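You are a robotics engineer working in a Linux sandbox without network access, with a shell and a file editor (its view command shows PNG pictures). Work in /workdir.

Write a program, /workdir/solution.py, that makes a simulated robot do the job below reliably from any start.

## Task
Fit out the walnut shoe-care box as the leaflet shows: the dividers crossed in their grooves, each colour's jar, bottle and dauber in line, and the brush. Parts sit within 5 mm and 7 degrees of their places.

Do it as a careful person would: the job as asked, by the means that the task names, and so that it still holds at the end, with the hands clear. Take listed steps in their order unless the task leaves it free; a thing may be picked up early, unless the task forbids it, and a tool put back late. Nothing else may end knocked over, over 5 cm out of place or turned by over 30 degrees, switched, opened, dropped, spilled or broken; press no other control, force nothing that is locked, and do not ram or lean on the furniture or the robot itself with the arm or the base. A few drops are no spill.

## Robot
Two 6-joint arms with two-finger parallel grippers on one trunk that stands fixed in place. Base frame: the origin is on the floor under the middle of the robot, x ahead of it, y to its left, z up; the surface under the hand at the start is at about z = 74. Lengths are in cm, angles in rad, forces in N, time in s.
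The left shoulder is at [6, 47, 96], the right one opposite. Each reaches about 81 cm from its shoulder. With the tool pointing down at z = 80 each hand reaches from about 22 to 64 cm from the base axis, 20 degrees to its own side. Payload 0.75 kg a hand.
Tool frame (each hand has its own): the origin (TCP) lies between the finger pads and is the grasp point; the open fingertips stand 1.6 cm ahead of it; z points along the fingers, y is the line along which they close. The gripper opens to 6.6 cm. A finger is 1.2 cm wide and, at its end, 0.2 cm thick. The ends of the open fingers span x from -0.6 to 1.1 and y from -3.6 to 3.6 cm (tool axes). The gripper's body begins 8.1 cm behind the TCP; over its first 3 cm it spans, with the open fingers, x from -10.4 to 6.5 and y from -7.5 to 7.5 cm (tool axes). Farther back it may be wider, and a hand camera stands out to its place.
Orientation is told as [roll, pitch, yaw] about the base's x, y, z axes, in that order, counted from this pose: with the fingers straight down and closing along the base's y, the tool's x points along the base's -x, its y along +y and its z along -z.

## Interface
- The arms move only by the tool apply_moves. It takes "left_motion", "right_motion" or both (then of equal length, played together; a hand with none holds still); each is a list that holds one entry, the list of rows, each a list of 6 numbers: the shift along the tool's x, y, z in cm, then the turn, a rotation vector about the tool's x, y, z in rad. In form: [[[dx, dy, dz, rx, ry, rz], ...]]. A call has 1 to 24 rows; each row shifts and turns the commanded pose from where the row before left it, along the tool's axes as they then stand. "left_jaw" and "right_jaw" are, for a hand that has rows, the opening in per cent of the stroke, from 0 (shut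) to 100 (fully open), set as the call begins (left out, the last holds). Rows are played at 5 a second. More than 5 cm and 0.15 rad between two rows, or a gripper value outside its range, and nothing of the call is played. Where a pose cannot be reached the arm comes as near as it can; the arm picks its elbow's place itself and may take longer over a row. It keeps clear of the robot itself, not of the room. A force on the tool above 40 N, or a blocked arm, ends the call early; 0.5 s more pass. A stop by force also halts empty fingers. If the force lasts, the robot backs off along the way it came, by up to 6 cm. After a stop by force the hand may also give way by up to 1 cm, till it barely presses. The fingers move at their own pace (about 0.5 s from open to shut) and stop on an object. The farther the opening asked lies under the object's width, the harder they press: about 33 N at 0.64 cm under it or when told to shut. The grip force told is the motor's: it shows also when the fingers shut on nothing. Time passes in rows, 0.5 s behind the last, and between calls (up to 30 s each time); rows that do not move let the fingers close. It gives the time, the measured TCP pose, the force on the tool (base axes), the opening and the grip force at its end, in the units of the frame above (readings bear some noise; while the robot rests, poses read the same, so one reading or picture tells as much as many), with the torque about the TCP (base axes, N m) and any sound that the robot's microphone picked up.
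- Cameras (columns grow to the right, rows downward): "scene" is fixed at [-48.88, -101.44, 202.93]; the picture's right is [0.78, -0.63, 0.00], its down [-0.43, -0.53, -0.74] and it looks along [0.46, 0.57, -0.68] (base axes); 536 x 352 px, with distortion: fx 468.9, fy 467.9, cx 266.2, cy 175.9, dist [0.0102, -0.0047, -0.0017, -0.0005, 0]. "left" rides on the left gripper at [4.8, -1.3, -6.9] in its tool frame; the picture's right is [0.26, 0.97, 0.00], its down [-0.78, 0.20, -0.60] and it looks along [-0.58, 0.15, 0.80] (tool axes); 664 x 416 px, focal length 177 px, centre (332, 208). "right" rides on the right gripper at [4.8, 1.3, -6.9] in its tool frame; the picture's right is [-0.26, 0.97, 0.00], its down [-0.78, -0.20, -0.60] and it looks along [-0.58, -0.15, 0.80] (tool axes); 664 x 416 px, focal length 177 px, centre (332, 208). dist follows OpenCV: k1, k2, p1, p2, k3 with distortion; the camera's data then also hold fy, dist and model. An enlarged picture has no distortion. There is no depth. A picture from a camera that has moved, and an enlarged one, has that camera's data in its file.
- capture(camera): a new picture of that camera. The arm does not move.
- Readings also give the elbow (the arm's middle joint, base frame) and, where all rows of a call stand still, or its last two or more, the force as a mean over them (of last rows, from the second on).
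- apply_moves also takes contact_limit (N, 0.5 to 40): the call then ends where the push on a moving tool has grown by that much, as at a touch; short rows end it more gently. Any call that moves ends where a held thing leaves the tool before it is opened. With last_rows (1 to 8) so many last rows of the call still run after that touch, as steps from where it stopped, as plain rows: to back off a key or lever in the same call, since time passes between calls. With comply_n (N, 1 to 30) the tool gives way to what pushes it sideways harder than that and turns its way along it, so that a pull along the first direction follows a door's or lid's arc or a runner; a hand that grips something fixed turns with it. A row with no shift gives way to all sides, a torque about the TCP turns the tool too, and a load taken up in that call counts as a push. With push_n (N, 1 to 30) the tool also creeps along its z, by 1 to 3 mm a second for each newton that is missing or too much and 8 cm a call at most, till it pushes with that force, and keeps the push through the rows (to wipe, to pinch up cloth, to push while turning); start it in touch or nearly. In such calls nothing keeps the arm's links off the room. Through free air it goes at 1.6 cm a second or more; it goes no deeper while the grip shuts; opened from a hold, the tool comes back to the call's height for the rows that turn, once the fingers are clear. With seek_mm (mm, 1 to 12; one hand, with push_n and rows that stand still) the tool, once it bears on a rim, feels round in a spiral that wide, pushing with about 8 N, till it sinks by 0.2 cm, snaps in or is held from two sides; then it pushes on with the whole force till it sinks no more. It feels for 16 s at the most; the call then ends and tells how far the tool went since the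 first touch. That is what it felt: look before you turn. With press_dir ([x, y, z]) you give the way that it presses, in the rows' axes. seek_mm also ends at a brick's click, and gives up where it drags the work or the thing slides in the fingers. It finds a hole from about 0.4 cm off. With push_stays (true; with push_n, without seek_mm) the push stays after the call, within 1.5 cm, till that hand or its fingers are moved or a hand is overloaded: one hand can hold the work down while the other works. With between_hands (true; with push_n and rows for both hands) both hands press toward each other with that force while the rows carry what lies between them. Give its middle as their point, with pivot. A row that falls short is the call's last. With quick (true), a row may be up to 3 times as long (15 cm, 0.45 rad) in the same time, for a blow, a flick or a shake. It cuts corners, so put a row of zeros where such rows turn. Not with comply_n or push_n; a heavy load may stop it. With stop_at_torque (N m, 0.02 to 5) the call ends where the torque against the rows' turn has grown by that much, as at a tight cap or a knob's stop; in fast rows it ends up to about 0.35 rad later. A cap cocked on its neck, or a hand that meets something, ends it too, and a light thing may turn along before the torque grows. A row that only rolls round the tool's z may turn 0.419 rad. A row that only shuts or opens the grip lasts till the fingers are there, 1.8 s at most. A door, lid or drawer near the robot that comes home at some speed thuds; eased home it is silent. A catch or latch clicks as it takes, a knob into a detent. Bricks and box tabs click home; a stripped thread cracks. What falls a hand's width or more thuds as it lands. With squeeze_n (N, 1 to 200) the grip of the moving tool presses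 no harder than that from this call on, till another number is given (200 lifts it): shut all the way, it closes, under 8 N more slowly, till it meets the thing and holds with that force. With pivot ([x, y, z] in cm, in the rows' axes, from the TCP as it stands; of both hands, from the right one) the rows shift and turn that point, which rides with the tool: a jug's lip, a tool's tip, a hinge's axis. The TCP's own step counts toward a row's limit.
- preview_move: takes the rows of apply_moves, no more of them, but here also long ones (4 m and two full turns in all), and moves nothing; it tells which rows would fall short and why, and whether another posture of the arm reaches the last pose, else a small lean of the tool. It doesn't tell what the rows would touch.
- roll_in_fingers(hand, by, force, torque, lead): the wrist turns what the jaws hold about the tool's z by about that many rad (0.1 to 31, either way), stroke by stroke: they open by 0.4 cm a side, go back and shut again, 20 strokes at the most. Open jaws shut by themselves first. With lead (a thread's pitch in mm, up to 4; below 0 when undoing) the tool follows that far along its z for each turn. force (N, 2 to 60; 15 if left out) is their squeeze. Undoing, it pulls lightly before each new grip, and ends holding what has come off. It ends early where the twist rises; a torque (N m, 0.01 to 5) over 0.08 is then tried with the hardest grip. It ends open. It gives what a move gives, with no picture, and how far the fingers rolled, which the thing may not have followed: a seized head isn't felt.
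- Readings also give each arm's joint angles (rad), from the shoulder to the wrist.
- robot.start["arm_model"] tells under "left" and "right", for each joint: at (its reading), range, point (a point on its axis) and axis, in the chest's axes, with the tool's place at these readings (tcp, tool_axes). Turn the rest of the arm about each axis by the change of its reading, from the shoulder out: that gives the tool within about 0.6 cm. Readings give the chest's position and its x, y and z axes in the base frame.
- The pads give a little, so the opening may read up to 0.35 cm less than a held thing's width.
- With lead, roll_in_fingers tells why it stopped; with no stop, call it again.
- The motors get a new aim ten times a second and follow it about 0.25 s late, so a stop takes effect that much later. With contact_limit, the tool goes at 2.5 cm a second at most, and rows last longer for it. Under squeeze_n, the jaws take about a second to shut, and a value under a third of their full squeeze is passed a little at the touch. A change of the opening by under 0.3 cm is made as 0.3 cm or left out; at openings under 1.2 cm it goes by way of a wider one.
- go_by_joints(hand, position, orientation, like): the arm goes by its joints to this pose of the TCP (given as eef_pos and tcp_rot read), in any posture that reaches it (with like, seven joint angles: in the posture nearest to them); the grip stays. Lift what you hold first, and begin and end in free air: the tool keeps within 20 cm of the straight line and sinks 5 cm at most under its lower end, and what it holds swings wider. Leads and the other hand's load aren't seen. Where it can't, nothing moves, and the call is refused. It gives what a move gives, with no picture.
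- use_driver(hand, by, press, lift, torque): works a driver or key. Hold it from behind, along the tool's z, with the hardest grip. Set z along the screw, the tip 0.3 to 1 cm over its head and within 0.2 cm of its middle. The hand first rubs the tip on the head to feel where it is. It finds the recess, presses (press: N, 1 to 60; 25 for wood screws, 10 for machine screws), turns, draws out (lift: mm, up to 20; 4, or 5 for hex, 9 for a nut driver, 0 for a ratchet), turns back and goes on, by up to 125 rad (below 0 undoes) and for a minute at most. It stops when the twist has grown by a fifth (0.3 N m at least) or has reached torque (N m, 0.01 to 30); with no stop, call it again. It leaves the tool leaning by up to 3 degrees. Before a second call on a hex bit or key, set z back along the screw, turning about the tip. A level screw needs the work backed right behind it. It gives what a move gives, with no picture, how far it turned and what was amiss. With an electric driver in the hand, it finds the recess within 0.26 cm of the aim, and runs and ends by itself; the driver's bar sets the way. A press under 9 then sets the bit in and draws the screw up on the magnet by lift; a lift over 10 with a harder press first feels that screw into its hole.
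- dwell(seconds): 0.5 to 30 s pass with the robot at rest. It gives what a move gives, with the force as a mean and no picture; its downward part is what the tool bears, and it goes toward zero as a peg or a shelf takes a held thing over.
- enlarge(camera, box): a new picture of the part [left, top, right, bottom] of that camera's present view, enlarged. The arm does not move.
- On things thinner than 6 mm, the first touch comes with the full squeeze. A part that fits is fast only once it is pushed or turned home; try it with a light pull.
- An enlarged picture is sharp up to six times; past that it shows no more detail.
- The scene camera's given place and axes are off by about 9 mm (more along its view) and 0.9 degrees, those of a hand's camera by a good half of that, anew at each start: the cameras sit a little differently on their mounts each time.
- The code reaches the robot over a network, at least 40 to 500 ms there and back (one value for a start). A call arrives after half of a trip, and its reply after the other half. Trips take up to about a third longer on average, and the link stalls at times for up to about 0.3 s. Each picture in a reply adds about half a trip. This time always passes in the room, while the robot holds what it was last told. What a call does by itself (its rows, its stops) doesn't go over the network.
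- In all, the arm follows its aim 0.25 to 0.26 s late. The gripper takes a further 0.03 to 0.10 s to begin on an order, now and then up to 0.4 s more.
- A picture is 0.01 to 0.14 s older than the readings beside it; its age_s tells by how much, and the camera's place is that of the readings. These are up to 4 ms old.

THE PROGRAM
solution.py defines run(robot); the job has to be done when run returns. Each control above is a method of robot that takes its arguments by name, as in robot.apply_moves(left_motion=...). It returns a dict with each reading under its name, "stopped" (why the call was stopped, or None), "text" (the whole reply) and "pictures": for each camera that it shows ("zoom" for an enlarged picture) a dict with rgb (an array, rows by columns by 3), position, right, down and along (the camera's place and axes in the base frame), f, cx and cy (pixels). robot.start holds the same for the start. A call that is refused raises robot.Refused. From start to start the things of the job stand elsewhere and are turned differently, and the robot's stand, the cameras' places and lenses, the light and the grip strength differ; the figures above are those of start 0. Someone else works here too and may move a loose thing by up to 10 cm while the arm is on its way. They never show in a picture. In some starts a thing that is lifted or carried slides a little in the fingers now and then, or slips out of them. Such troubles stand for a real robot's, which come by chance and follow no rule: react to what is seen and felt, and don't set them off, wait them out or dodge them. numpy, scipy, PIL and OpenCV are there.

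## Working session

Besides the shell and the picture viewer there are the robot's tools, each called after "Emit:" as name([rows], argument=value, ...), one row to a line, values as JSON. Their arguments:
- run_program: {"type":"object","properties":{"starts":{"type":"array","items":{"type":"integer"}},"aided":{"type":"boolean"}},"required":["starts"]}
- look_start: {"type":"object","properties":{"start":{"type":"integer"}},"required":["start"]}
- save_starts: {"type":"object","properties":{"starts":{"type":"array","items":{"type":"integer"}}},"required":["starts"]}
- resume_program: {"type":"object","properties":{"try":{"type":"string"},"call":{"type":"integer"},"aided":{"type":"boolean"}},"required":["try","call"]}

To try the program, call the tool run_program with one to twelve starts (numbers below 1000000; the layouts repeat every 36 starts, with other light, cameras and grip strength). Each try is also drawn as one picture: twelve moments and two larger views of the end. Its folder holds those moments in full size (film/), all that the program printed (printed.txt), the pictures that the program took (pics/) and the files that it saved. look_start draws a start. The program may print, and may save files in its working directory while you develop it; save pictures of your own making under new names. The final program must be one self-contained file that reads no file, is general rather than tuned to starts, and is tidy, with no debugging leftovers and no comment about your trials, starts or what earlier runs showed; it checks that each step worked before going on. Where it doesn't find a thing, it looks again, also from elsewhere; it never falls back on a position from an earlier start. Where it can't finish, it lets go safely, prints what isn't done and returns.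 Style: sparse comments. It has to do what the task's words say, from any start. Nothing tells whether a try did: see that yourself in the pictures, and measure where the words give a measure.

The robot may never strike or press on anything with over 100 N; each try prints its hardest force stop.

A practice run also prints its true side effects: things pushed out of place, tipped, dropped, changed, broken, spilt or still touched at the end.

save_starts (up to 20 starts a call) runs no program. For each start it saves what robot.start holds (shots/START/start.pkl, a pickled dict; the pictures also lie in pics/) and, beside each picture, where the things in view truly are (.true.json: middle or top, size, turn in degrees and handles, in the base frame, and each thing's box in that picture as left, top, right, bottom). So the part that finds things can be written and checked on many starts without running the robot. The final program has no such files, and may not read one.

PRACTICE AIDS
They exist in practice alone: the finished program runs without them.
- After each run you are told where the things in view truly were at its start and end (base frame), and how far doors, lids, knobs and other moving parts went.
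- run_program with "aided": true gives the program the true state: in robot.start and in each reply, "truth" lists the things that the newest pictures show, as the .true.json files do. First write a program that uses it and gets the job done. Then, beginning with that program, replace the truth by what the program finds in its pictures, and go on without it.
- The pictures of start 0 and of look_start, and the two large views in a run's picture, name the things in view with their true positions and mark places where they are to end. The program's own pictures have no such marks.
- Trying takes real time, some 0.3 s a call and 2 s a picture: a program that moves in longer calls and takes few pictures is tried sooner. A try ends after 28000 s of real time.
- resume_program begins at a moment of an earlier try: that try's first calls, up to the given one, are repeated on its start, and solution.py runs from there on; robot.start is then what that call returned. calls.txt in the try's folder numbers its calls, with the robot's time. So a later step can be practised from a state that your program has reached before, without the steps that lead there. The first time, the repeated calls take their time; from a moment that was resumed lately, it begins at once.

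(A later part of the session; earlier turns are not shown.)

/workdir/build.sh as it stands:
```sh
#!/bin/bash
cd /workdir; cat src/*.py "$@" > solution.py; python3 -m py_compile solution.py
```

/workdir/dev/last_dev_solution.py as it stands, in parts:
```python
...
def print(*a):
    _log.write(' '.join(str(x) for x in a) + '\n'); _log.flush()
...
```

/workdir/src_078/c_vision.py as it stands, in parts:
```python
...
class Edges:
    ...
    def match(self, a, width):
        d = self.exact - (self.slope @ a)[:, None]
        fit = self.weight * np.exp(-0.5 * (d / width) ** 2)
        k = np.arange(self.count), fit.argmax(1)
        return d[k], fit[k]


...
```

View /workdir/view/a.png

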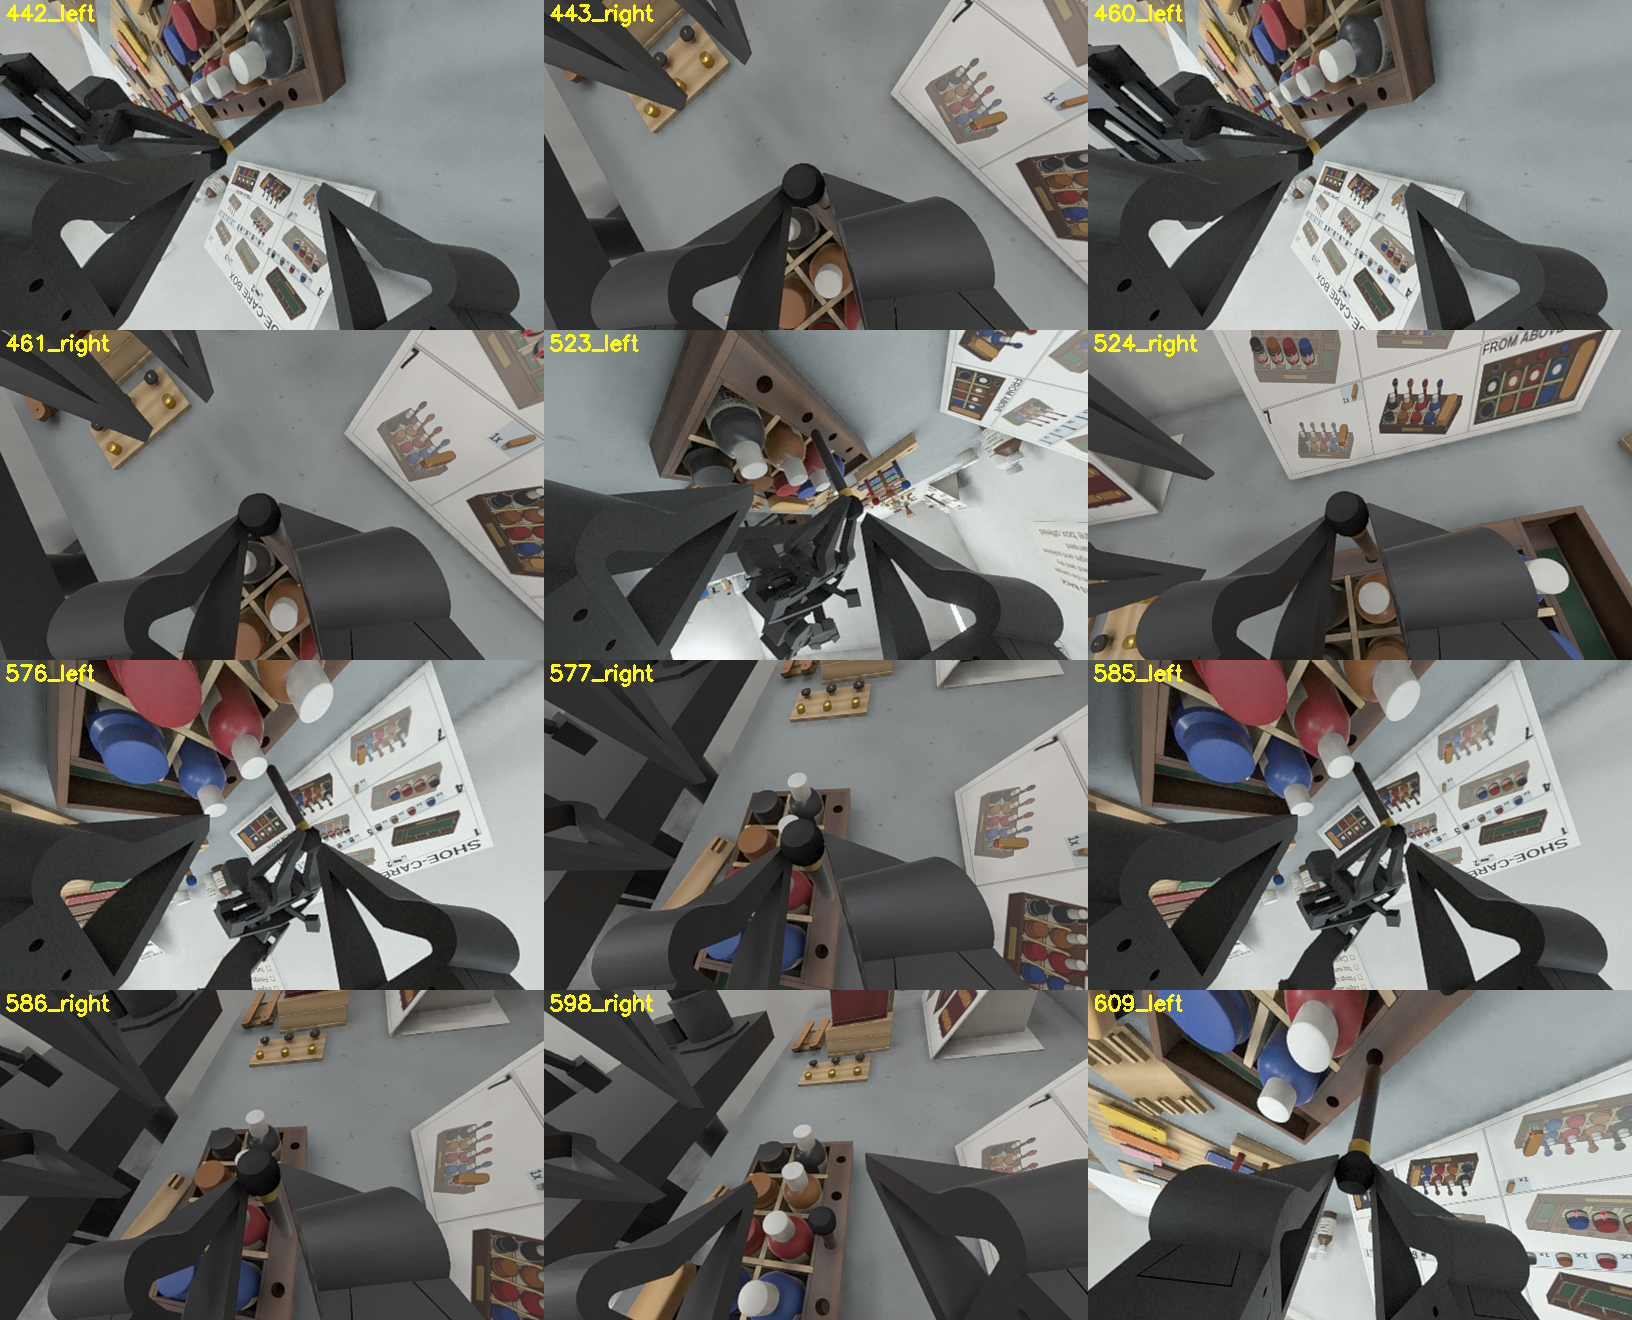

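```bash
cd /workdir && cat dev/hook.py dev/main_exp.py; ./build.sh dev/hook.py dev/main_exp.py
```

```text
# ---- development hook
import pickle, sys, time, traceback
_log = open('log.txt', 'w')
def print(*a):
    _log.write(' '.join(str(x) for x in a) + '\n'); _log.flush()
class Recorder:
    def __init__(self, robot):
        self.robot, self.start, self.Refused, self.calls = robot, robot.start, robot.Refused, []
        self.truth = {}
        self.keep(robot.start)
    def keep(self, r):
        for i, t in enumerate(r.get('truth', [])): self.truth[t['name']] = t
    def __getattr__(self, name):
        def call(**k):
            r = getattr(self.robot, name)(**k)
            slim = {a: b for a, b in r.items() if a != 'pictures'}
            slim['pictures'] = {c: dict(p, rgb=cv2.imencode('.jpg', p['rgb'], [cv2.IMWRITE_JPEG_QUALITY, 96, cv2.IMWRITE_JPEG_SAMPLING_FACTOR, cv2.IMWRITE_JPEG_SAMPLING_FACTOR_444])[1]) for c, p in r.get('pictures', {}).items()}
            self.calls.append((name, k, slim)); self.keep(r)
            if r.get('stopped'): print('   STOP', len(self.calls), r['stopped'])
            if name in ('capture', 'enlarge'):
                _pictures[0] += 1; print('   [call %d picture %d]' % (len(self.calls), _pictures[0]))
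            return r
        return call
    def save(self, **more):
        pickle.dump(dict(start=self.start, calls=self.calls, fits=_fits, **more), open('rec.pkl', 'wb'))
_plain_fit, _fits = fit, {}
def fit(sights, freedom, blockers=(), coarse=True):
    found = _plain_fit(sights, freedom, blockers, coarse)
    for view, shape, T in sights:
        if hasattr(view, 'number') and view.number > 20:
            U = found.motion @ T
            E = shape.edges(carry(inv(U), view.eye), U[2, :3])
            _fits.setdefault(view.number, []).append(view.project(carry(U, E[:, :3])).astype(np.float32))
    return found
_plain_init, _pictures = Shot.__init__, [0]
def _numbered(self, *a, **k):
    _plain_init(self, *a, **k); self.number = _pictures[0]
Shot.__init__ = _numbered
def run(robot):
    np.set_printoptions(suppress=True, linewidth=200)
    robot = Recorder(robot)
    try:
        Job(robot).run()
    except Exception:
        print(traceback.format_exc())
    robot.save()
```

Emit:
run_program(starts=[3252,3261], aided=true)

```text
start 3252: the program ran to its end; ended at 1181 s after 542 calls; force stops 0; side effects: none; picture: runs/079_start3252/film.png
truly, at the start (base frame, cm): walnut shoe-care box middle [42.9, -3.7, 76.2], turned -86.0 degrees; long divider middle [27.1, -4.4, 76.5], turned -105.0 degrees; short divider middle [35.8, -26.6, 76.5], turned -35.0 degrees; short divider middle [33.4, -30.0, 76.5], turned -35.0 degrees; short divider middle [30.9, -33.5, 76.5], turned -35.0 degrees; black polish jar middle [44.0, 22.6, 76.6], turned -99.0 degrees; black tint bottle middle [34.0, 29.9, 78.2], turned 93.0 degrees; black dauber middle [59.0, -31.4, 79.8], turned -81.0 degrees; brown polish jar middle [26.1, 13.6, 76.6],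 turned 104.0 degrees; brown tint bottle middle [58.9, 30.1, 78.2], turned 69.0 degrees; brown dauber middle [50.7, -32.7, 79.8], turned -81.0 degrees; red polish jar middle [57.6, 11.8, 76.6], turned 143.0 degrees; red tint bottle middle [25.7, 29.0, 78.2], turned -122.0 degrees; red dauber middle [46.5, -33.4, 79.8], turned -81.0 degrees; blue polish jar middle [33.8, 19.4, 76.6], turned -76.0 degrees; blue tint bottle middle [51.3, 25.7, 78.2], turned -78.0 degrees
truly, at the end (base frame, cm): walnut shoe-care box middle [42.9, -3.7, 76.2], turned -86.0 degrees; long divider middle [41.6, -1.1, 76.7], turned -86.0 degrees; short divider middle [42.0, -6.9, 76.7], turned 4.0 degrees; short divider middle [41.6, -1.0, 76.7], turned 4.0 degrees; short divider middle [41.2, 4.8, 76.7], turned 4.0 degrees; black polish jar middle [38.2, 7.4, 77.6], turned -125.0 degrees; black tint bottle middle [44.1, 7.7, 79.2], turned 112.0 degrees; black dauber middle [48.4, 8.1, 80.2], turned -107.0 degrees; brown polish jar middle [38.5, 1.4, 77.6], turned 168.0 degrees; brown tint bottle middle [44.5, 1.9, 79.2], turned 28.0 degrees; brown dauber middle [48.8, 2.4, 80.2], turned 42.0 degrees; red polish jar middle [39.2, -4.3, 77.6], turned 132.0 degrees; red tint bottle middle [44.8, -3.7, 79.2], turned -45.0 degrees; red dauber middle [49.2, -3.4, 80.2], turned 1.0 degrees; blue polish jar middle [39.2, -10.0, 77.6], turned 34.0 degrees; blue tint bottle middle [45.3, -9.7, 79.2], turned -13.0 degrees

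start 3261: the program ran to its end; ended at 1009 s after 484 calls; force stops 0; side effects: none; picture: runs/079_start3261/film.png
truly, at the start (base frame, cm): walnut shoe-care box middle [42.4, -6.3, 76.2], turned -94.0 degrees; long divider middle [26.0, -15.2, 76.5], turned -94.0 degrees; short divider middle [30.3, -32.2, 76.5], turned -17.0 degrees; short divider middle [29.1, -36.3, 76.5], turned -17.0 degrees; short divider middle [27.9, -40.3, 76.5], turned -17.0 degrees; black polish jar middle [25.3, 20.1, 76.6], turned -114.0 degrees; black tint bottle middle [25.8, 7.9, 78.2], turned -4.0 degrees; black dauber middle [56.4, -39.2, 79.8], turned -89.0 degrees; brown polish jar middle [62.2, 20.2, 76.6], turned -144.0 degrees; brown tint bottle middle [55.9, 30.8, 78.2], turned -56.0 degrees; brown dauber middle [48.0, -39.4, 79.8], turned -89.0 degrees; red polish jar middle [56.9, -14.0, 76.6], turned 16.0 degrees; red tint bottle middle [34.2, 21.9, 78.2], turned -169.0 degrees; red dauber middle [43.8, -39.5, 79.8], turned -89.0 degrees; blue polish jar middle [43.1, 19.6, 76.6], turned 174.0 degrees; blue tint bottle middle [57.2, 1.1, 78.2], turned 39.0 degrees
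truly, at the end (base frame, cm): walnut shoe-care box middle [42.5, -6.2, 76.2], turned -94.0 degrees; long divider middle [41.6, -3.4, 76.7], turned 86.0 degrees; short divider middle [41.2, -9.2, 76.7], turned -4.0 degrees; short divider middle [41.6, -3.4, 76.7], turned 176.0 degrees; short divider middle [42.0, 2.4, 76.7], turned 176.0 degrees; black polish jar middle [39.4, 5.4, 77.6], turned -118.0 degrees; black tint bottle middle [45.0, 5.1, 79.2], turned 8.0 degrees; black dauber middle [49.6, 4.8, 80.2], turned -122.0 degrees; brown polish jar middle [39.0, -0.4, 77.6], turned -148.0 degrees; brown tint bottle middle [44.8, -0.7, 79.2], turned -120.0 degrees; brown dauber middle [49.1, -1.1, 80.2], turned -93.0 degrees; red polish jar middle [38.7, -6.1, 77.6], turned 41.0 degrees; red tint bottle middle [44.5, -6.5, 79.2], turned -53.0 degrees; red dauber middle [48.6, -6.8, 80.2], turned -93.0 degrees; blue polish jar middle [38.1, -12.0, 77.6], turned 35.0 degrees; blue tint bottle middle [43.9, -12.1, 79.2], turned 125.0 degrees
```

```bash
cd /workdir && grep -n "MISHAP\|STOP" runs/079_start3252/log.txt runs/079_start3261/log.txt; awk '/pick black dauber/{p=1} p{print} /placed black dauber/{if(p) exit}' runs/079_start3252/log.txt | cut -c1-200 | head -90
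```

```text
runs/079_start3252/log.txt:234:   STOP 279 stopped in row 9 (left hand): the held thing left the tool; the commanded pose is now the measured one
runs/079_start3252/log.txt:236:MISHAP stopped in row 9 (left hand): the held thing left the tool; the commanded pose is now the measured one opening 0.0 [25.5 28.8 86.8]
runs/079_start3261/log.txt:362:MISHAP the box isn't where it was opening 3.93 [ 39.8 -17.7  85.3]
  pick black dauber right lean -40 cost 2.1  
   [call 381 picture 88]
   box fit 0.73 0.71 455 [-0.112 -0.196 -0.144 -0.003  0.003 -0.001]
  confirm black dauber right score 0.72 off [-0.02 -0.09 -0.07  0.    0.    0.  ]
   down [ 0.018 -0.012 -0.005 -0.004  0.005 -0.003]
   opening 2.03 [-0.012 -0.003 -0.024 -0.003  0.007 -0.003]
   [call 389 picture 89]
   lifted [0.67, 0.69] 26 [ 0.019 -0.026  0.043  0.002 -0.016  0.001]
   [call 394 picture 90]
   box fit 0.62 0.58 417 [ 0.153 -0.061  0.025  0.    -0.004  0.003]
   [call 395 picture 91]
   held [0.6, 0.57] 25 [ 0.085 -0.02  -0.071  0.001 -0.011  0.001]
   box fit 0.54 0.48 26 [-0.059  0.02   0.054  0.     0.002 -0.001]
   watched [0.8, 0.8] 71 [ 0.178 -0.    -0.008  0.     0.011 -0.   ]
   hover [-0.144 -0.109 -0.557  0.009  0.001  0.003]
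   work 3.7 2.8 left 3.53 [-0.251 -0.104 -3.517 -0.011  0.012  0.001]
   [call 403 picture 92]
   box fit 0.63 0.58 441 [ 0.132 -0.019  0.039  0.001 -0.005  0.003]
   [call 404 picture 93]
   held [0.6, 0.6] 31 [-0.32  -0.03  -0.261  0.003 -0.038  0.002]
   box fit 0.66 0.63 24 [-0.078  0.048  0.053  0.001  0.002 -0.002]
   watched [0.75, 0.75] 71 [ 0.09   0.    -0.042 -0.    -0.003 -0.   ]
   hover [-0.091 -0.048 -0.291  0.014 -0.001 -0.001]
   work 3.7 2.8 left 3.58 [-0.224 -0.178 -3.563 -0.02   0.011  0.001]
   [call 412 picture 94]
   box fit 0.61 0.58 422 [ 0.074  0.002  0.062 -0.    -0.003  0.002]
   [call 413 picture 95]
   held [0.6, 0.56] 35 [-0.48  -0.036 -0.213  0.004 -0.051  0.003]
   box fit 0.48 0.41 23 [-0.099  0.038  0.037  0.001  0.002 -0.003]
   watched [0.74, 0.74] 71 [ 0.173  0.    -0.143 -0.     0.001 -0.   ]
   hover [-0.063 -0.01   0.092 -0.008 -0.     0.003]
   work 3.7 2.8 left 2.85 [ 0.181 -0.031 -2.847  0.     0.002 -0.003]
   work 2.8 2.3 left 2.13 [ 0.186  0.036 -2.137  0.001 -0.002 -0.003]
   work 2.3 -0.3 left 0.23 [ 0.094 -0.148 -0.217 -0.01   0.007  0.001]
   work -0.3 -0.7 left 0.23 [-0.082 -0.426 -0.216 -0.015  0.008 -0.002]
   [call 424 picture 96]
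   box fit 0.62 0.58 422 [ 0.041  0.013  0.037 -0.    -0.003  0.002]
   [call 425 picture 97]
   held [0.52, 0.6] 41 [-0.483  0.006 -0.08  -0.001 -0.045 -0.001]
   box fit 0.53 0.5 22 [-0.134  0.011 -0.007 -0.     0.003 -0.002]
   watched [0.76, 0.76] 72 [ 0.235  0.    -0.033  0.     0.015  0.   ]
   hover [-0.087  0.083  0.049 -0.002  0.001  0.   ]
   work 3.7 2.8 left 2.88 [ 0.047  0.002 -2.881  0.001 -0.005  0.005]
   work 2.8 2.3 left 2.13 [ 0.074  0.087 -2.131  0.    -0.007  0.   ]
   work 2.3 -0.3 left 0.12 [ 0.062 -0.075 -0.112 -0.005 -0.001  0.003]
   [call 436 picture 98]
   box fit 0.64 0.63 263 [-0.132 -0.022  0.029 -0.     0.003 -0.003]
  placed black dauber [ 0.05 -0.05 -0.08 -0.01  0.    0.  ]
```

```bash
cd /workdir && cat src/g_plan.py
```

```text
# ---------------------------------------------------------------- planning

LIFT, STAGE = 4.4, 9.0  # how far a part is raised after a pick, and from how far a hand comes to take one over
HANDOVER, LAST_RESORT = 12.0, 25.0  # costs; the last resort is a grasp in which the gripper may graze something
SPREAD = 5.8  # fingertips this far apart miss a divider's slots


class Seat:
    """A place for a part, in the box's frame if it lies in the box."""

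    def __init__(self, kind, T, boxed=True):
        self.kind, self.T, self.boxed = kind, T, boxed

    def offset(self, T):
        """How far a part's middle lies from its place, and by what angle it is turned out of it."""
        D = inv(self.T) @ T
        angle = math.atan2(np.linalg.norm(D[:2, 2]), D[2, 2])
        if not self.kind.round:
            angle = math.hypot(angle, math.atan2(D[1, 0], abs(D[0, 0])))
        return np.linalg.norm(carry(D, self.kind.middle) - self.kind.middle), angle

    def holds(self, T):
        shift, angle = self.offset(T)
        return shift < (0.42 if self.kind in JARS else 0.37 if self.kind.size[1] > 3 else 0.32) and angle < 0.1


STEPS = [[Seat(LONG, planar(*CROSS, FLOOR, np.pi / 2))],
         [Seat(SHORT, planar(CROSS[0], y, FLOOR, 0)) for y in GROOVES],
         [Seat(kind, pose((JAR_ROW, y, FLOOR))) for kind, y in zip(JARS, COLUMNS)],
         [Seat(kind, pose((BOTTLE_ROW, y, FLOOR))) for kind, y in zip(BOTTLES, COLUMNS)],
         [Seat(kind, pose((HOLE_ROW, y, FLOOR))) for kind, y in zip(DAUBERS, COLUMNS)],
         [Seat(BRUSH, pose((0, BAY, FLOOR)))]]


class Leg:
    """One pick and one placing: the arm, its grasp in the part's frame, and the part's turns at both ends. Or a drag along a route."""

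    def __init__(self, cost=np.inf, part=None, seat=None, arm=None, grips=None, grasp=None, turns=None, route=None):
        self.cost, self.part, self.seat, self.arm, self.grips, self.grasp, self.turns = cost, part, seat, arm, grips, grasp, turns
        self.route, self.relay = route, False


def cheapest(legs):
    return min(legs, key=lambda leg: leg.cost, default=Leg())


def routes(cells, passable):
    """The shortest ways from the middle of a grid to its passable cells, as lists of their numbers, the nearest first."""
    numbers = {cells[k]: k for k in np.flatnonzero(passable)}
    found = [[numbers.pop((0, 0))]] if (0, 0) in numbers else []
    for route in found:
        i, j = cells[route[-1]]
        found += [route + [numbers.pop((i + a, j + b))] for a, b in grid((0, 1, -1), (0, 1, -1)) if (i + a, j + b) in numbers]
    return found


class Planner:
    """Chooses arms and grasps. A part gets to its seat at once, by way of a station, or from hand to hand."""

    def __init__(self, bench):
        self.bench, self.known = bench, {}
        self.failures, self.misses = [], collections.Counter()

    def costs(self, arm, part, T, grips, grasp=None, more=()):
        """The cost of holding the part at T, for each of its turns and grasps."""
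        tools = T @ part.kind.turns[:, None] @ (grips.poses if grasp is None else grasp)
        cost = 0.7 * arm.strain(tools) + 0.3 * arm.strain(shifted(tools, LIFT * UP)) + 1.5 * (1 + tools[..., 2, 2])
        cost[(np.abs(tools[..., 2, 1]) > grips.slant) | (tools[..., 2, 2] > -0.4 + 0.2 * (grasp is not None))] = np.inf
        fair = np.isfinite(cost)
        if fair.any():
            balls = gripper_balls(arm.side, grips.gape)
            body = balls[:, 3] > 1.5
            balls[~body, 3] *= 1 if grips is part.kind.grips else 0.5
            fingers, depth = self.bench.room(tools[fair], balls[~body], part, more)
            rest, deeper = self.bench.room(tools[fair], balls[body], part, more)
            cost[fair] += 8 * np.maximum(0.5 - fingers, 0) ** 2 + 2 * np.maximum(1.5 - rest, 0) ** 2 + 0.15 * np.maximum(depth, deeper)
            cost[fair] += np.where((fingers < -0.15) | (rest < -0.5), np.inf, LAST_RESORT * (rest < 0.1))
            for hand, tool in self.failures:
                if hand == arm.hand:
                    cost[fair] += 1.5 * np.exp(-((tools[fair] - tool) ** 2 * (20, 20, 20, 1)).sum((1, 2)) / 4)
        return cost

    def options(self, arm, part, T):
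        key = arm.hand, id(part), T.tobytes()
            self.known[key] = self.costs(arm, part, T, part.kind.grips)

    def leg(self, part, source, seat):
        kind, legs = part.kind, []
        for arm in self.bench.arms:
            pick, place = self.options(arm, part, source), self.options(arm, part, self.bench.where(seat))
            cost = pick.min(0) + place.min(0) + kind.grips.awkward + 3 * self.misses[arm, seat]
            g = cost.argmin()
            legs.append(Leg(cost[g], part, seat, arm, kind.grips, kind.grips.poses[g], kind.turns[[pick[:, g].argmin(), place[:, g].argmin()]]))
        return cheapest(legs)

    def lift(self, part, T):
        """The leg that takes up a part at T by a spare grasp, for the other hand."""
        kind, legs = part.kind, []
        for arm in self.bench.arms:
            cost, balls = self.costs(arm, part, T, kind.spare) + kind.spare.awkward + HANDOVER, gripper_balls(arm.side, kind.spare.gape)
            free = self.bench.room(T @ kind.turns[:, None] @ kind.spare.poses, balls[balls[:, 3] > 0.4], part)[0]
            cost += 4 * np.maximum(0.8 - free.reshape(cost.shape), 0) * kind.flat
            t, g = np.unravel_index(cost.argmin(), cost.shape)
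            legs.append(Leg(cost[t, g], part, None, arm, kind.spare, kind.spare.poses[g], kind.turns[[t]]))
        return cheapest(legs)

    def offer(self, part, T, seat):
        """The leg that takes up a part at T by a plain grasp, leaning aside so that the other hand can take it over."""
        grips, legs = part.kind.grips, []
        aside = np.abs(carry(grips.poses, [(0, 0, -10)])[:, 0, 0])
        later = 2 * HANDOVER + min(self.options(arm, part, self.bench.where(seat)).min() for arm in self.bench.arms)
        for arm in self.bench.arms:
            cost = self.options(arm, part, T) + grips.awkward + np.maximum(9 - aside, 0) + later
            t, g = np.unravel_index(cost.argmin(), cost.shape)
            legs.append(Leg(cost[t, g], part, None, arm, grips, grips.poses[g], part.kind.turns[[t]]))
        return cheapest(legs)

    def press(self, arm, part, T):
        """The tool's poses that put both fingertips on a lying divider at each of the places T, and their costs."""
        bench, balls = self.bench, gripper_balls(arm.side, SPREAD)
        spots = carry(T, [part.kind.middle])[:, 0] + 0.4 * UP
        ways = grid(heading(T[0, :3, 0]) + np.array([-np.pi / 2, np.pi / 2]), np.arange(-0.4, 0.7, 0.2))
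        tools = np.array([tool_pose((0, 0, 0), *way) @ pose((-PAD, 0, -TIP)) for way in ways])
        tools = np.array([shifted(tools, spot) for spot in spots])
        free = bench.room(shifted(tools, UP), balls[balls[:, 3] > 0.4], part)[0].reshape(len(T), -1)
        return tools, arm.strain(tools) + 2 * (1 + tools[..., 2, 2]) + np.where(free < 0.1, np.inf, 2 * np.maximum(1 - free, 0))

    def leeway(self, part, rack, moves):
        """Tells for each move of a lying part, the middle one being none, if it does no harm, and how hemmed in it leaves the part's ends."""
        bench, points = self.bench, carry(self.bench.where(part), part.kind.balls[:, :3])
        towed = [carry(T, grid(*np.linspace(*rack.bounds, 6).T[:2], [0.8])) for shape, T in bench.racks if shape is rack]
        X, here = carry(moves, np.vstack([points] + towed)), len(moves) // 2
        free = np.array([shape.distance(carry(inv(T), X)) for shape, T in bench.things(part) if shape is not rack])
        risk = bench.ground.height(X.reshape(-1, 3)).reshape(len(X), -1).max(1)
        risk += np.maximum(bench.ground.front - 1 - X[:, :len(points), 0].min(1), 0)
        harmless = (free.min(2) > np.minimum(free[:, [here]].min(2), 0.6) - 0.15).all(0) & (risk <= risk[here])
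        ends = np.maximum(free[..., :4].min((0, 2)), free[..., len(points) - 4:len(points)].min((0, 2)))
        return harmless, 2 * np.clip(2.5 - ends, 0, 2.5)

    def drag(self, part):
        """The leg that draws a lying divider to where the fingers get round one of its ends. A rack under it goes along."""
        bench, T = self.bench, self.bench.where(part)
        if not part.kind.flat or part.boxed or abs(T[2, 1]) < 0.5 or not part.drags:
            return None
        cells, rack = grid(range(-16, 17), range(-12, 13)), bench.rack_under(part)
        shifts = carry(planar(0, 0, 0, heading(T[:3, 0])), np.c_[cells, np.zeros(len(cells))])
        moves, here = np.array([pose(shift) for shift in shifts]), len(cells) // 2
        passable, tight = self.leeway(part, rack, moves)
        least, best = self.lift(part, T).cost + tight[here] * (1 + len(part.vain)) - 4, None
        for arm in bench.arms:
            tools, cost = self.press(arm, part, moves @ T)
            way = (cost[here] + 0.3 * np.median(np.minimum(cost[passable], 10), 0)).argmin()
            for route in routes(cells, passable & np.isfinite(cost[:, way])):
                end = route[-1]
                total = cost[route, way].max() + 0.1 * len(route) + tight[end]
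                if len(route) > 2 and tight[end] < 3.5 and total + HANDOVER < least:
                    bench.tow(rack, shifts[end])
                    total += self.lift(part, moves[end] @ T).cost
                    bench.tow(rack, -shifts[end])
                    if total < least:
                        least, best = total, Leg(total, part, arm=arm, route=tools[route, way])
        return best

    def stations(self, part):
        """Free places where the part can wait for another grasp."""
        bench, kind = self.bench, part.kind
        seats = STEPS[4] if kind in DAUBERS else STEPS[2] + STEPS[3] if kind.round else []
        seats = [s for s in seats if not bench.crowded(part, bench.where(s))]
        if kind in DAUBERS:
            return seats
        yaws = [0] if kind.round else np.arange(6) * np.pi / 6
        spots = np.array([planar(x, y, TABLE, yaw) for x, y, yaw in grid(np.arange(bench.ground.front, 60, 3.0), np.arange(-27, 28, 3.0), yaws)])
        spots = spots[bench.ground.bears(spots, kind.balls) & (bench.room(shifted(spots, 2 * UP), kind.balls, part)[0] > 1.5)]
        reach = np.max([np.linalg.norm(spots[:, :3, 3] - arm.links.shoulder, axis=1) for arm in bench.arms], 0)
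        return seats + [Seat(kind, T, False) for T in spots[np.argsort(reach, kind="stable")][:8 if kind.round else 30]]

    def by_way_of(self, part, station, goals):
        """What it costs to stop at a station, and to go on from there."""
        toll = 2.5 if part.kind in JARS + BOTTLES else 4.0
        return toll + cheapest(self.leg(part, self.bench.where(station), seat) for seat in goals).cost

    def plan(self, part, seat, direct=True):
        """The first leg of the easiest way to the seat."""
        source = self.bench.where(part)
        best = self.leg(part, source, seat) if direct else Leg()
        for station in self.stations(part) if best.cost > 4 else ():
            first = self.leg(part, source, station)
            if station is not seat and first.cost + 2.5 < best.cost:
                first.cost, first.relay = first.cost + self.by_way_of(part, station, [seat]), True
                best = cheapest([best, first])
        if direct and best.cost > HANDOVER:
            return cheapest([best, self.offer(part, source, seat), self.drag(part) or self.lift(part, source)])
        return best

    def onward(self, arm, seat):
        """The leg that takes the held part, as it sits in the fingers, to a seat."""
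        part, grasp = arm.held
        cost = self.costs(arm, part, self.bench.where(seat), arm.grips, grasp)[:, 0] + 3 * self.misses[arm, seat]
        return Leg(cost.min(), part, seat, arm, arm.grips, grasp, part.kind.turns[[0, cost.argmin()]])

    def meeting_poses(self, giver):
        """Poses of the held part between the arms and over the table, with what they cost the giver."""
        bench, (part, grasp) = self.bench, giver.held
        angles = grid(-giver.side * np.radians(np.arange(0, 121, 20)), np.radians(np.arange(0, 91, 15)), np.radians(np.arange(0, 360, 20)))
        tools = np.array([tool_pose((0, 0, 0), *a) for a in angles])
        tools = shifted(tools, -carry(tools @ inv(grasp), [part.kind.middle])[:, 0])
        nearest = max(32, bench.ground.front + 4)
        tools = np.concatenate([shifted(tools, point) for point in grid((nearest, nearest + 7), [0], (TABLE + 15, TABLE + 22))])
        cost = giver.strain(tools) + giver.strain(backed(tools, 6)) + np.maximum(0.3 + giver.side * tools[:, 1, 2], 0) * 10
        tools, cost = tools[cost < 3], cost[cost < 3]
        free, depth = bench.room(tools, giver.balls)
        return tools @ inv(grasp), cost + 2 * np.maximum(3 - free, 0) + depth + 0.03 * (tools[:, 2, 3] - TABLE)

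    def handover(self, giver, grips, onward):
        """The leg in which the other hand takes the held part in the air, given what each of its grasps costs from then on."""
        bench, (part, grasp), taker = self.bench, giver.held, self.bench.other(giver)
        places, base = self.meeting_poses(giver)
        theirs, mine = gripper_balls(giver.side, giver.opening + 1.2), gripper_balls(taker.side, grips.gape)
        points, legs = carry(np.array([grasp, backed(grasp, 3)]), theirs[:, :3]), []
        for g, turned in grid(np.flatnonzero(np.isfinite(onward)), part.kind.turns[::1 + part.kind.round]):
            tool = turned @ grips.poses[g]
            own = carry(np.array([backed(tool, d) for d in (0, 2, 5)]), mine[:, :3])
            space = (np.linalg.norm(own[:, :, None, None] - points, axis=-1) - mine[:, 3, None, None] - theirs[:, 3]).min(axis=(0, 2, 3))
            tight = 3 * np.maximum(np.where(mine[:, 3] > 1.5, 2.5, 1.2) - space, 0).max() ** 2
            if space.min() > 0.4 and len(places):
                tools = places @ tool
                cost = base + taker.strain(tools) + taker.strain(backed(tools, STAGE)) + np.maximum(0.3 + taker.side * tools[:, 1, 2], 0) * 10
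                few = np.argsort(cost)[:6]
                free, depth = bench.room(tools[few], mine)
                cost = cost[few] + 2 * np.maximum(3 - free, 0) + depth + onward[g] + grips.awkward[g] + tight
                legs.append(Leg(cost.min(), part, Seat(part.kind, places[few[cost.argmin()]], False), taker, grips, grips.poses[g], [turned]))
        return cheapest(legs)

    def go_on(self, arm, goals, due):
        """The next leg for a held part. Its goals may be taken now only if they are due."""
        self.known, part, taker = {}, arm.held[0], self.bench.other(arm)
        kind, direct = part.kind, goals if due else []
        stops = [(seat, 0.0) for seat in direct] + [(s, self.by_way_of(part, s, goals)) for s in self.stations(part) if s not in direct]
        best = Leg()
        for seat, later in stops if arm.grips is kind.grips else ():
            leg = self.onward(arm, seat)
            leg.cost, leg.relay = leg.cost + min(later, 40), seat not in direct
            best = cheapest([best, leg])
        if best.cost > 25 and stops:
            onward = np.min([self.options(taker, part, self.bench.where(seat)).min(0) + later for seat, later in stops], 0)
            best = cheapest([best, self.handover(arm, kind.grips, onward + HANDOVER)])
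        return best if best.cost < 60 else self.handover(arm, kind.spare, np.where(kind.spare.canted, np.inf, 0))

    def bars(self, seats, part):
        """Tells whether filling the seats would put a loose part out of the hands' reach."""
        bench, grips = self.bench, part.kind.grips
        if part.T is None or part.seat:
            return False
        coming = [(seat.kind.shape, bench.where(seat)) for seat in seats]
        now, later = (np.min([self.costs(arm, part, bench.where(part), grips, more=more) + grips.awkward for arm in bench.arms])
                      for more in ((), coming))
        return later > now + 2

    def next_leg(self, seats):
        """Among the open seats of a step, those whose parts have to change hands come first."""
        self.known = {}
        brush = self.bench.parts[-1]
        if seats[0].kind in DAUBERS and self.bars(seats, brush):
            leg = self.plan(brush, STEPS[-1][0], direct=False)
            if np.isfinite(leg.cost):
                return leg
        legs = [self.plan(part, seat) for seat in seats for part in self.bench.parts
                if part.kind is seat.kind and part.T is not None and part.seat is None]
        legs = [leg for leg in legs if np.isfinite(leg.cost)]
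        waiting = [leg for leg in legs if leg.part.boxed]
        relays = [leg for leg in legs if leg.relay]
        if seats[0].kind is SHORT or not legs:
            return min(waiting or legs, key=lambda leg: leg.cost, default=None)
        return max(waiting or relays or legs, key=lambda leg: leg.cost)
```

```bash
cd /workdir && cat > dev/t118.py <<'EOF'
import glob,re,collections,sys
rows=[]
for f in sorted(glob.glob('/workdir/runs/0[4-9]*/log.txt')):
    cur=None
    for l in open(f):
        m=re.match(r'\s+pick (\w+) dauber (\w+) lean (-?\d+) cost ([\d.]+)(.*)',l)
        if m:
            cur=dict(run=f.split('/')[-2],c=m[1],hand=m[2],lean=int(m[3]),cost=float(m[4]),extra=m[5].strip(),n=0,bad=0)
        elif cur:
            if l.startswith('   hover'): cur['n']+=1
            elif l.startswith('  placed'): rows.append(cur); cur=None
            elif l.startswith('MISHAP'):
                if "go down" in l: cur['bad']+=1
                else: cur=None
            elif l.startswith('  pick'): cur=None
S=collections.defaultdict(list)
for r in rows: S[r['lean']].append(r)
for k in sorted(S):
    c=collections.Counter(r['n'] for r in S[k]); print(k,len(S[k]),sorted(c.items()),'mean cost',round(sum(r['cost'] for r in S[k])/len(S[k]),1))
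for r in rows:
    if r['n']>2: print(r)
EOF
python3 dev/t118.py; grep -n "awkward" src/*.py | cut -c1-220; grep -n "DAUBERS = " -A8 src/*.py | cut -c1-220
```

```text
-60 1 [(1, 1)] mean cost 4.6
-56 1 [(1, 1)] mean cost 5.8
-52 7 [(1, 6), (2, 1)] mean cost 4.1
-48 3 [(1, 2), (3, 1)] mean cost 3.0
-44 6 [(1, 6)] mean cost 3.6
-40 5 [(1, 2), (2, 2), (4, 1)] mean cost 3.9
0 1 [(1, 1)] mean cost 0.0
8 2 [(1, 1), (2, 1)] mean cost 0.0
16 4 [(1, 4)] mean cost 0.2
24 10 [(1, 10)] mean cost 0.4
32 20 [(1, 19), (2, 1)] mean cost 2.6
{'run': '077_start3248', 'c': 'brown', 'hand': 'right', 'lean': -48, 'cost': 2.8, 'extra': '', 'n': 3, 'bad': 0}
{'run': '079_start3252', 'c': 'black', 'hand': 'right', 'lean': -40, 'cost': 2.1, 'extra': '', 'n': 4, 'bad': 0}
src/d_arm.py:146:        """How awkward poses are for this arm; infinite where it can't take them."""
src/e_world.py:39:    """Grasps that close on one width, as tool poses in the part's frame, and how awkward each is.
src/e_world.py:54:        self.awkward = 0.04 * x * x + 0.5 * (lean < -0.1) + 3 * (lean > steepest) + square * (3 * self.canted + 2 * skew)
src/e_world.py:65:        self.grips.awkward += 10 * (0.7 - self.grips.past)
src/g_plan.py:95:            cost = pick.min(0) + place.min(0) + kind.grips.awkward + 3 * self.misses[arm, seat]
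src/g_plan.py:104:            cost, balls = self.costs(arm, part, T, kind.spare) + kind.spare.awkward + HANDOVER, gripper_balls(arm.side, kind.spare.gape)
src/g_plan.py:117:            cost = self.options(arm, part, T) + grips.awkward + np.maximum(9 - aside, 0) + later
src/g_plan.py:234:                cost = cost[few] + 2 * np.maximum(3 - free, 0) + depth + onward[g] + grips.awkward[g] + tight
src/g_plan.py:259:        now, later = (np.min([self.costs(arm, part, bench.where(part), grips, more=more) + grips.awkward for arm in bench.arms])
src/e_world.py:135:JARS, BOTTLES, DAUBERS = ([make(c) for c in COLOURS] for make in (jar, bottle, dauber))
src/e_world.py-136-
src/e_world.py-137-
src/e_world.py-138-def finger_hulls(arm, angles, opening):
src/e_world.py-139-    return [carry(arm.camera(angles) @ inv(arm.mount), finger_hull(side, opening)) for side in (1, -1)]
src/e_world.py-140-
src/e_world.py-141-
src/e_world.py-142-class Shot(View):
src/e_world.py-143-    """A hand camera's picture, colour-balanced; its pose follows the arm's calibration."""
```

```bash
cd /workdir && ls runs | awk -F_ '{print $1}' | sort | uniq -c | tail -30 | tr '\n' ' '; ls runs/*/log.txt | wc -l; sed -n 30,136p src/e_world.py; df -h /workdir | tail -1
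```

```text
     12 048      12 049      12 050       1 051       6 052       6 053       8 054       6 055       6 056       6 057       6 058      12 059      12 060       4 061       4 062       4 063       4 064       4 065       4 066      12 067       1 068       1 070       4 071       1 072       1 073       1 075      12 076       6 077      12 078       2 079 240
        lowest = ((kind.balls[:, :3] - kind.middle) @ R[2] - kind.balls[:, 3]).min()
        self.T = pose((0, 0, height - lowest), R) @ pose(-kind.middle)
        self.probes = kind.probes if upright else kind.bulk
        self.boxed = height >= FLOOR
        self.tilt = 0.15 if (roll + abs(pitch)) % (np.pi / 2) or height == RIM else 0.0 if upright else 0.04
        self.yaws = [0] if upright and kind.round else np.arange(0, np.pi * (2 - upright), (0.8 if upright else 1.4) / kind.size.max())


class Grips:
    """Grasps that close on one width, as tool poses in the part's frame, and how awkward each is.

    A way is x and z of the spot, the tool's cant about x, its lean, and how far its tips pass the spot.
    Square tells how much it matters that the pads meet the faces squarely."""

    def __init__(self, shape, width, ways, steepest=np.pi, slack=1.7, slant=0.25, square=1.0):
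        ways = np.array(ways)
        poses = np.array([pose((x, 0, z), turn([cant, 0, 0])) @ tool_pose((0, 0, 0), 0, lean) @ pose((-PAD, 0, past - TIP))
                          for x, z, cant, lean, past in ways])
        balls = np.vstack([gripper_balls(side, width) for side in (1, -1)])
        clear = (shape.distance(carry(poses, balls[:, :3])) - 1.25 * balls[:, 3])[:, balls[:, 3] > 0.4].min(1) > -0.2
        x, _, cant, lean, self.past = ways[clear].T
        skew = np.abs(np.sin(2 * cant))
        self.width, self.gape, self.poses, self.canted = width, min(OPEN, width + slack), poses[clear], skew > 0.1
        self.slant = slant + square * skew.max() / 2
        self.awkward = 0.04 * x * x + 0.5 * (lean < -0.1) + 3 * (lean > steepest) + square * (3 * self.canted + 2 * skew)


class Kind:
    """A sort of part. Probes are (material, weight, points): inside it, or with a weight below 0 beside it.

    The probes fit a part that stands, the bulk fits it any way up. The grips seat it; the spare ones only pass it on."""

    def __init__(self, name, shape, probes, bulk, size, grips, spare, base=0.0, rack=None, sure=1.3):
        self.name, self.shape, self.probes, self.bulk, self.size = name, shape, probes, bulk, np.array(size)
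        self.grips, self.spare, self.rack, self.sure = Grips(shape, *grips), Grips(shape, *spare), rack, sure
        self.grips.awkward += 10 * (0.7 - self.grips.past)
        self.round, self.flat = size[0] == size[1], size[1] < 1
        self.middle = np.array([0, 0, size[2] / 2])
        r = size[1] / 2
        self.balls = np.array([(x, 0, z, r) for x in np.linspace(r - size[0] / 2, size[0] / 2 - r, 1 if self.round else 9)
                               for z in np.linspace(r, size[2] - r, 4 if self.round else 2)])
        self.turns = np.array([planar(0, 0, 0, a) for a in np.arange(0, 2 * np.pi, np.pi / (12 if self.round else 1))])
        tilts = grid([0], (0, 0.5, 1.0, np.pi / 2)) if self.round else grid((0, 0.75, np.pi / 2), (0, -3 / size[0], 3 / size[0]))
        self.rests = [Rest(self, 0, 0, base)] + [Rest(self, roll, pitch, height) for roll, pitch in tilts for height in (0, FLOOR, RIM)]


LEANS = np.radians(np.r_[-64:-40:4, -40:40:8, 40:65:4])
SIDELONG = np.radians([-120, -105, -90, -75, -60, 60, 75, 90, 105, 120])
ACROSS = grid((-np.pi / 2, np.pi / 2), np.radians(np.arange(-40, 41, 10)))
BOX, GRIPPER = box_shape(), gripper_shape()
BOX_PROBES = [("felt", 0.3, grid((-3.5, -1, 1.5), (-5, 0, 5, 10), [1]) + grid((-4, 0, 4), [-11.9], [1])),
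              ("walnut", 0.7, grid((-7.1, 5.2, 7.1), np.arange(-8, 15, 3.1), [4]) + grid((-5, -1, 3), (-14.6, -9, 14.6), [4])),
              ("walnut", -0.3, grid((-9.5, 9.5), (-10, 0, 10), [4.5]) + grid((-4, 4), (-17, 17), [4.5]))]


def divider(long):
    half = 11.65 if long else 5.85
    xs = [x for x in np.arange(0.7 - half, half - 0.5, (half - 0.7) / (7 if long else 4)) if not long or abs((x + 2.9) % 5.8 - 2.9) > 0.6]
    ends = (-half - 1, half + 1)
    probes = [("pine top", 1, grid(xs, [0], [3.4])), ("pine top", -0.8, grid(xs, (-0.9, 0.9), [3.4])), ("pine top", -0.2, grid(ends, [0], [3.4]))]
    bulk = [("pine", 1, grid(xs, [0], (0.7, 2.7))), ("pine", -0.6, grid(xs, [0], (-0.9, 4.3))), ("pine", -0.3, grid(ends, [0], (0.7, 2.7)))]
    grips = 0.6, grid((-8.7, -2.9, 2.9, 8.7) if long else (-2.9, 2.9), [2.75], [0], LEANS, [0.7]), np.pi, 1.7, 0.7
    spots = (-10.8, -9.5, -3.5, 3.5, 9.5, 10.8) if long else (-5.2, -3.5, -1.3, 1.3, 3.5, 5.2)
    ways = [(x + np.sign(lean) / 2, 1.7, cant + more, lean, 0.2 + 1.3 * abs(more) - abs(math.tan(lean)) / 2)
            for x in spots for more in (0, -0.3, 0.3, -0.58, 0.58) for cant, lean in ACROSS if not more or abs(lean) < 0.2]
    spare = 3.4, ways, np.pi, 1.0, 0.72, 0.0
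    rack = stand((0, 1.2 * half + 2.8, 4.9, 0.8), (-0.6 * half, 2.5, 2.0, 2.0), (0.6 * half, 2.5, 2.0, 2.0))
    return Kind("long divider" if long else "short divider", divider_shape(long), probes, bulk, (2 * half, 0.6, 3.4), grips, spare, 0.8, rack, 1.2)


def jar(c):
    probes = [(c + " top", 0.7, ring(1.5, 5.3) + ring(0.6, 5.3, 3)), (c + " top", -0.7, ring(3, 5.3)), (c, 0.3, ring(1.2, 3.8))]
    bulk = [(c, 0.8, ring(1.3, 3.8) + ring(1.3, 4.8)), (c, 0.2, ring(1.3, 0.5)), (c, -0.7, ring(3.3, 4.6) + ring(1, 6.7))]
    outstretched = grid([0], [4.95], [0], np.radians(np.arange(46, 63, 2)), [0.4])
    grips, spare = (4.1, grid([0], [4.75], [0], LEANS, [0.7]) + outstretched), (4.6, grid([0], [1.3], [0], SIDELONG, [0.7]))
    return Kind(c + " jar", jar_shape(c), probes, bulk, (4.6, 4.6, 5.3), grips, spare)


def bottle(c):
    probes = [("white top", 0.6, ring(0.7, 8.4)), ("white top", -0.6, ring(1.9, 8.4)), (c, 0.6, ring(1.8, 4.8)), (c, -0.3, ring(3.8, 4))]
    bulk = [("white", 0.4, ring(0.5, 7.7)), ("white", -0.3, ring(2.1, 7.7)), (c, 0.7, ring(1.2, 5.0) + ring(1.2, 0.5, 3)), (c, -0.4, ring(3.5, 5))]
    grips, spare = (2.3, grid([0], [7.45], [0], LEANS, [0.7])), (4.5, grid([0], [3.0], [0], SIDELONG, [0.7]))
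    return Kind(c + " bottle", bottle_shape(c), probes, bulk, (4.5, 4.5, 8.4), grips, spare, sure=1.25)


def dauber(c):
    m, band = c.replace("black", "dark"), ("brass", 0.3, [(0, 0, 7.7)])
    probes = [(m, 0.7, ring(0.6, 9.6)), (m, 0.4, grid([0], [0], (4.4, 5.2, 6, 6.8))), band, (m, -1, ring(1.7, 5.2) + ring(2, 9.6))]
    bulk = [(m, 0.4, ring(0.5, 9.3)), (m, 0.5, grid([0], [0], np.arange(1, 7))), band, (m, -1, ring(1.6, 2) + ring(1.6, 5) + ring(2.1, 9.3))]
    grips, spare = (2.1, grid([0], [9.3], [0], LEANS, [0.7]), 0.66), (1.1, grid([0], (2.2, 5.4), [0], SIDELONG, [0.5]))
    return Kind(c + " dauber", dauber_shape(c), probes, bulk, (2.2, 2.2, 10.4), grips, spare, 0.6, stand((0, 4.2, 4.2, 3.0)), 1.1)


def brush():
    xs = np.linspace(-5.2, 5.2, 6)
    beside = grid((-4, 0, 4), (-2.9, 2.9), [4.8]) + grid((-7.4, 7.4), (-0.8, 0.8), [4.8])
    probes = [("beech top", 1, grid(xs, (-1, 1), [4.8])), ("beech top", -0.8, beside)]
    bulk = [("beech", 0.7, grid(xs, (-1, 1), [4.1])), ("black", 0.3, grid(xs, [0], [1.4])), ("beech", -0.6, beside + grid(xs, [0], [6.2]))]
    spots = -2.5, 0, 2.5
    grips = 4.0, grid(spots, [4.25], [0], LEANS, [0.7]) + grid(spots, [3.95], (-0.55, -0.35, 0.35, 0.55), LEANS, [0.7])
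    spare = 5.0, [(x, 2.5, cant, lean, 0.7) for x in (-3, 3) for cant, lean in ACROSS]
    return Kind("brush", brush_shape(), probes, bulk, (12.8, 4.0, 5.0), grips, spare)


LONG, SHORT, BRUSH = divider(True), divider(False), brush()
JARS, BOTTLES, DAUBERS = ([make(c) for c in COLOURS] for make in (jar, bottle, dauber))

/dev/vda        252G   23G   59G  28% /
```

```bash
cd /workdir && for f in runs/*/log.txt; do echo "$(echo $f | cut -d/ -f2 | cut -d_ -f1) $(grep -c 'pick .* dauber' $f)"; done | awk '{a[$1]+=$2} END{for(k in a) printf "%s:%d ",k,a[k]}' | tr ' ' '\n' | sort | tr '\n' ' '; grep -h 'pick .* dauber' runs/046*/log.txt | head -3; grep -h 'pick .* dauber' runs/03[5-9]*/log.txt | head -3
```

```text
017:0 018:0 019:13 020:8 021:39 022:44 023:33 024:38 025:4 026:17 027:13 029:34 031:4 040:42 041:32 042:50 043:49 044:51 046:0 047:0 048:52 051:5 052:0 053:0 054:0 055:0 056:0 057:0 058:0 061:0 062:0 063:0 064:0 065:0 066:0 068:5 070:0 071:20 072:0 073:0 075:0 077:31 079:8 grep: runs/03[5-9]*/log.txt: No such file or directory
```

```bash
cd /workdir && grep -h 'pick .* dauber' runs/048*/log.txt | head -3; grep -h 'pick .* dauber' runs/042*/log.txt | head -3; awk '/pick black dauber/{p=1} p{print} /placed black dauber/{if(p) exit}' $(ls runs/048*/log.txt | head -1) | cut -c1-160 | head -30
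```

```text
  pick black dauber right score 0.62 off [ 0.04  0.1  -0.08  0.    0.    0.  ] lean 32 cost 0.9  
  pick brown dauber right score 0.57 off [-0.14 -0.04 -0.03  0.    0.    0.  ] lean 24 cost 0.4  
  pick red dauber right score 0.5 off [-0.25 -0.06 -0.06  0.    0.    0.  ] lean 16 cost 0.2  
  pick black dauber right score 0.81 off [-0.07 -0.11 -0.06  0.    0.    0.  ] lean -40 cost 2.0  
  pick brown dauber right score 0.59 off [ 0.02  0.04 -0.07  0.    0.    0.  ] lean 32 cost 0.8  
  pick red dauber right score 0.57 off [-0.05  0.   -0.    0.    0.    0.  ] lean 16 cost 0.4  
  pick black dauber right score 0.62 off [ 0.04  0.1  -0.08  0.    0.    0.  ] lean 32 cost 0.9  
   down [-0.08  -0.035 -0.088 -0.003  0.005  0.   ]
   opening 2.05 [-0.042 -0.031 -0.017 -0.003  0.003  0.001]
   [call 396 picture 89]
   lifted [0.55, 0.55] 84 [-0.298 -0.009  0.165  0.001 -0.031 -0.   ]
   [call 400 picture 90]
   held [0.66, 0.68] 84 [-0.081  0.023  0.038 -0.001 -0.005  0.   ]
   box fit 0.78 0.75 95 [-0.14   0.003 -0.01  -0.     0.004  0.001]
   hover [-0.02   0.034  0.006  0.     0.     0.004]
   work 3.7 2.8 left 2.6 [-0.008 -0.018 -2.604  0.005  0.004 -0.005]
   work 2.8 2.3 left 1.99 [ 0.016 -0.016 -1.992  0.003 -0.    -0.   ]
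   work 2.3 -0.3 left -0.09 [-0.05   0.002  0.088  0.003  0.003 -0.004]
   [call 410 picture 91]
   box fit 0.7 0.69 102 [-0.112 -0.019  0.018 -0.     0.003  0.   ]
  placed black dauber [ 0.07 -0.06 -0.12 -0.   -0.   -0.  ]
```

```bash
cd /workdir && sed -i "s/pick (\\\\w+) dauber (\\\\w+) lean/pick (\\\\w+) dauber (\\\\w+) .*lean/" dev/t118.py && grep -n "re.match" dev/t118.py && python3 dev/t118.py
```

```text
6:        m=re.match(r'\s+pick (\w+) dauber (\w+) .*lean (-?\d+) cost ([\d.]+)(.*)',l)
-60 3 [(1, 3)] mean cost 4.8
-56 5 [(1, 5)] mean cost 5.6
-52 27 [(1, 24), (2, 2), (3, 1)] mean cost 4.0
-48 8 [(1, 6), (3, 2)] mean cost 3.9
-44 40 [(1, 37), (2, 1), (3, 2)] mean cost 4.0
-40 28 [(1, 24), (2, 2), (3, 1), (4, 1)] mean cost 3.4
0 26 [(1, 22), (2, 4)] mean cost 0.0
8 24 [(1, 20), (2, 3), (3, 1)] mean cost 0.0
16 33 [(1, 30), (2, 3)] mean cost 0.2
24 53 [(1, 48), (2, 5)] mean cost 0.4
32 90 [(1, 79), (2, 10), (3, 1)] mean cost 2.1
{'run': '040_start2031', 'c': 'blue', 'hand': 'right', 'lean': -48, 'cost': 3.0, 'extra': '', 'n': 3, 'bad': 0}
{'run': '040_start2137', 'c': 'black', 'hand': 'right', 'lean': -40, 'cost': 6.5, 'extra': 'relay', 'n': 3, 'bad': 0}
{'run': '040_start2137', 'c': 'red', 'hand': 'right', 'lean': -52, 'cost': 3.2, 'extra': '', 'n': 3, 'bad': 0}
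{'run': '043_start2211', 'c': 'blue', 'hand': 'right', 'lean': -44, 'cost': 3.0, 'extra': '', 'n': 3, 'bad': 0}
{'run': '043_start2216', 'c': 'red', 'hand': 'right', 'lean': 8, 'cost': 0.0, 'extra': '', 'n': 3, 'bad': 0}
{'run': '043_start2220', 'c': 'red', 'hand': 'right', 'lean': 32, 'cost': 1.3, 'extra': '', 'n': 3, 'bad': 0}
{'run': '048_start2346', 'c': 'red', 'hand': 'right', 'lean': -44, 'cost': 2.6, 'extra': '', 'n': 3, 'bad': 0}
{'run': '077_start3248', 'c': 'brown', 'hand': 'right', 'lean': -48, 'cost': 2.8, 'extra': '', 'n': 3, 'bad': 0}
{'run': '079_start3252', 'c': 'black', 'hand': 'right', 'lean': -40, 'cost': 2.1, 'extra': '', 'n': 4, 'bad': 0}
```

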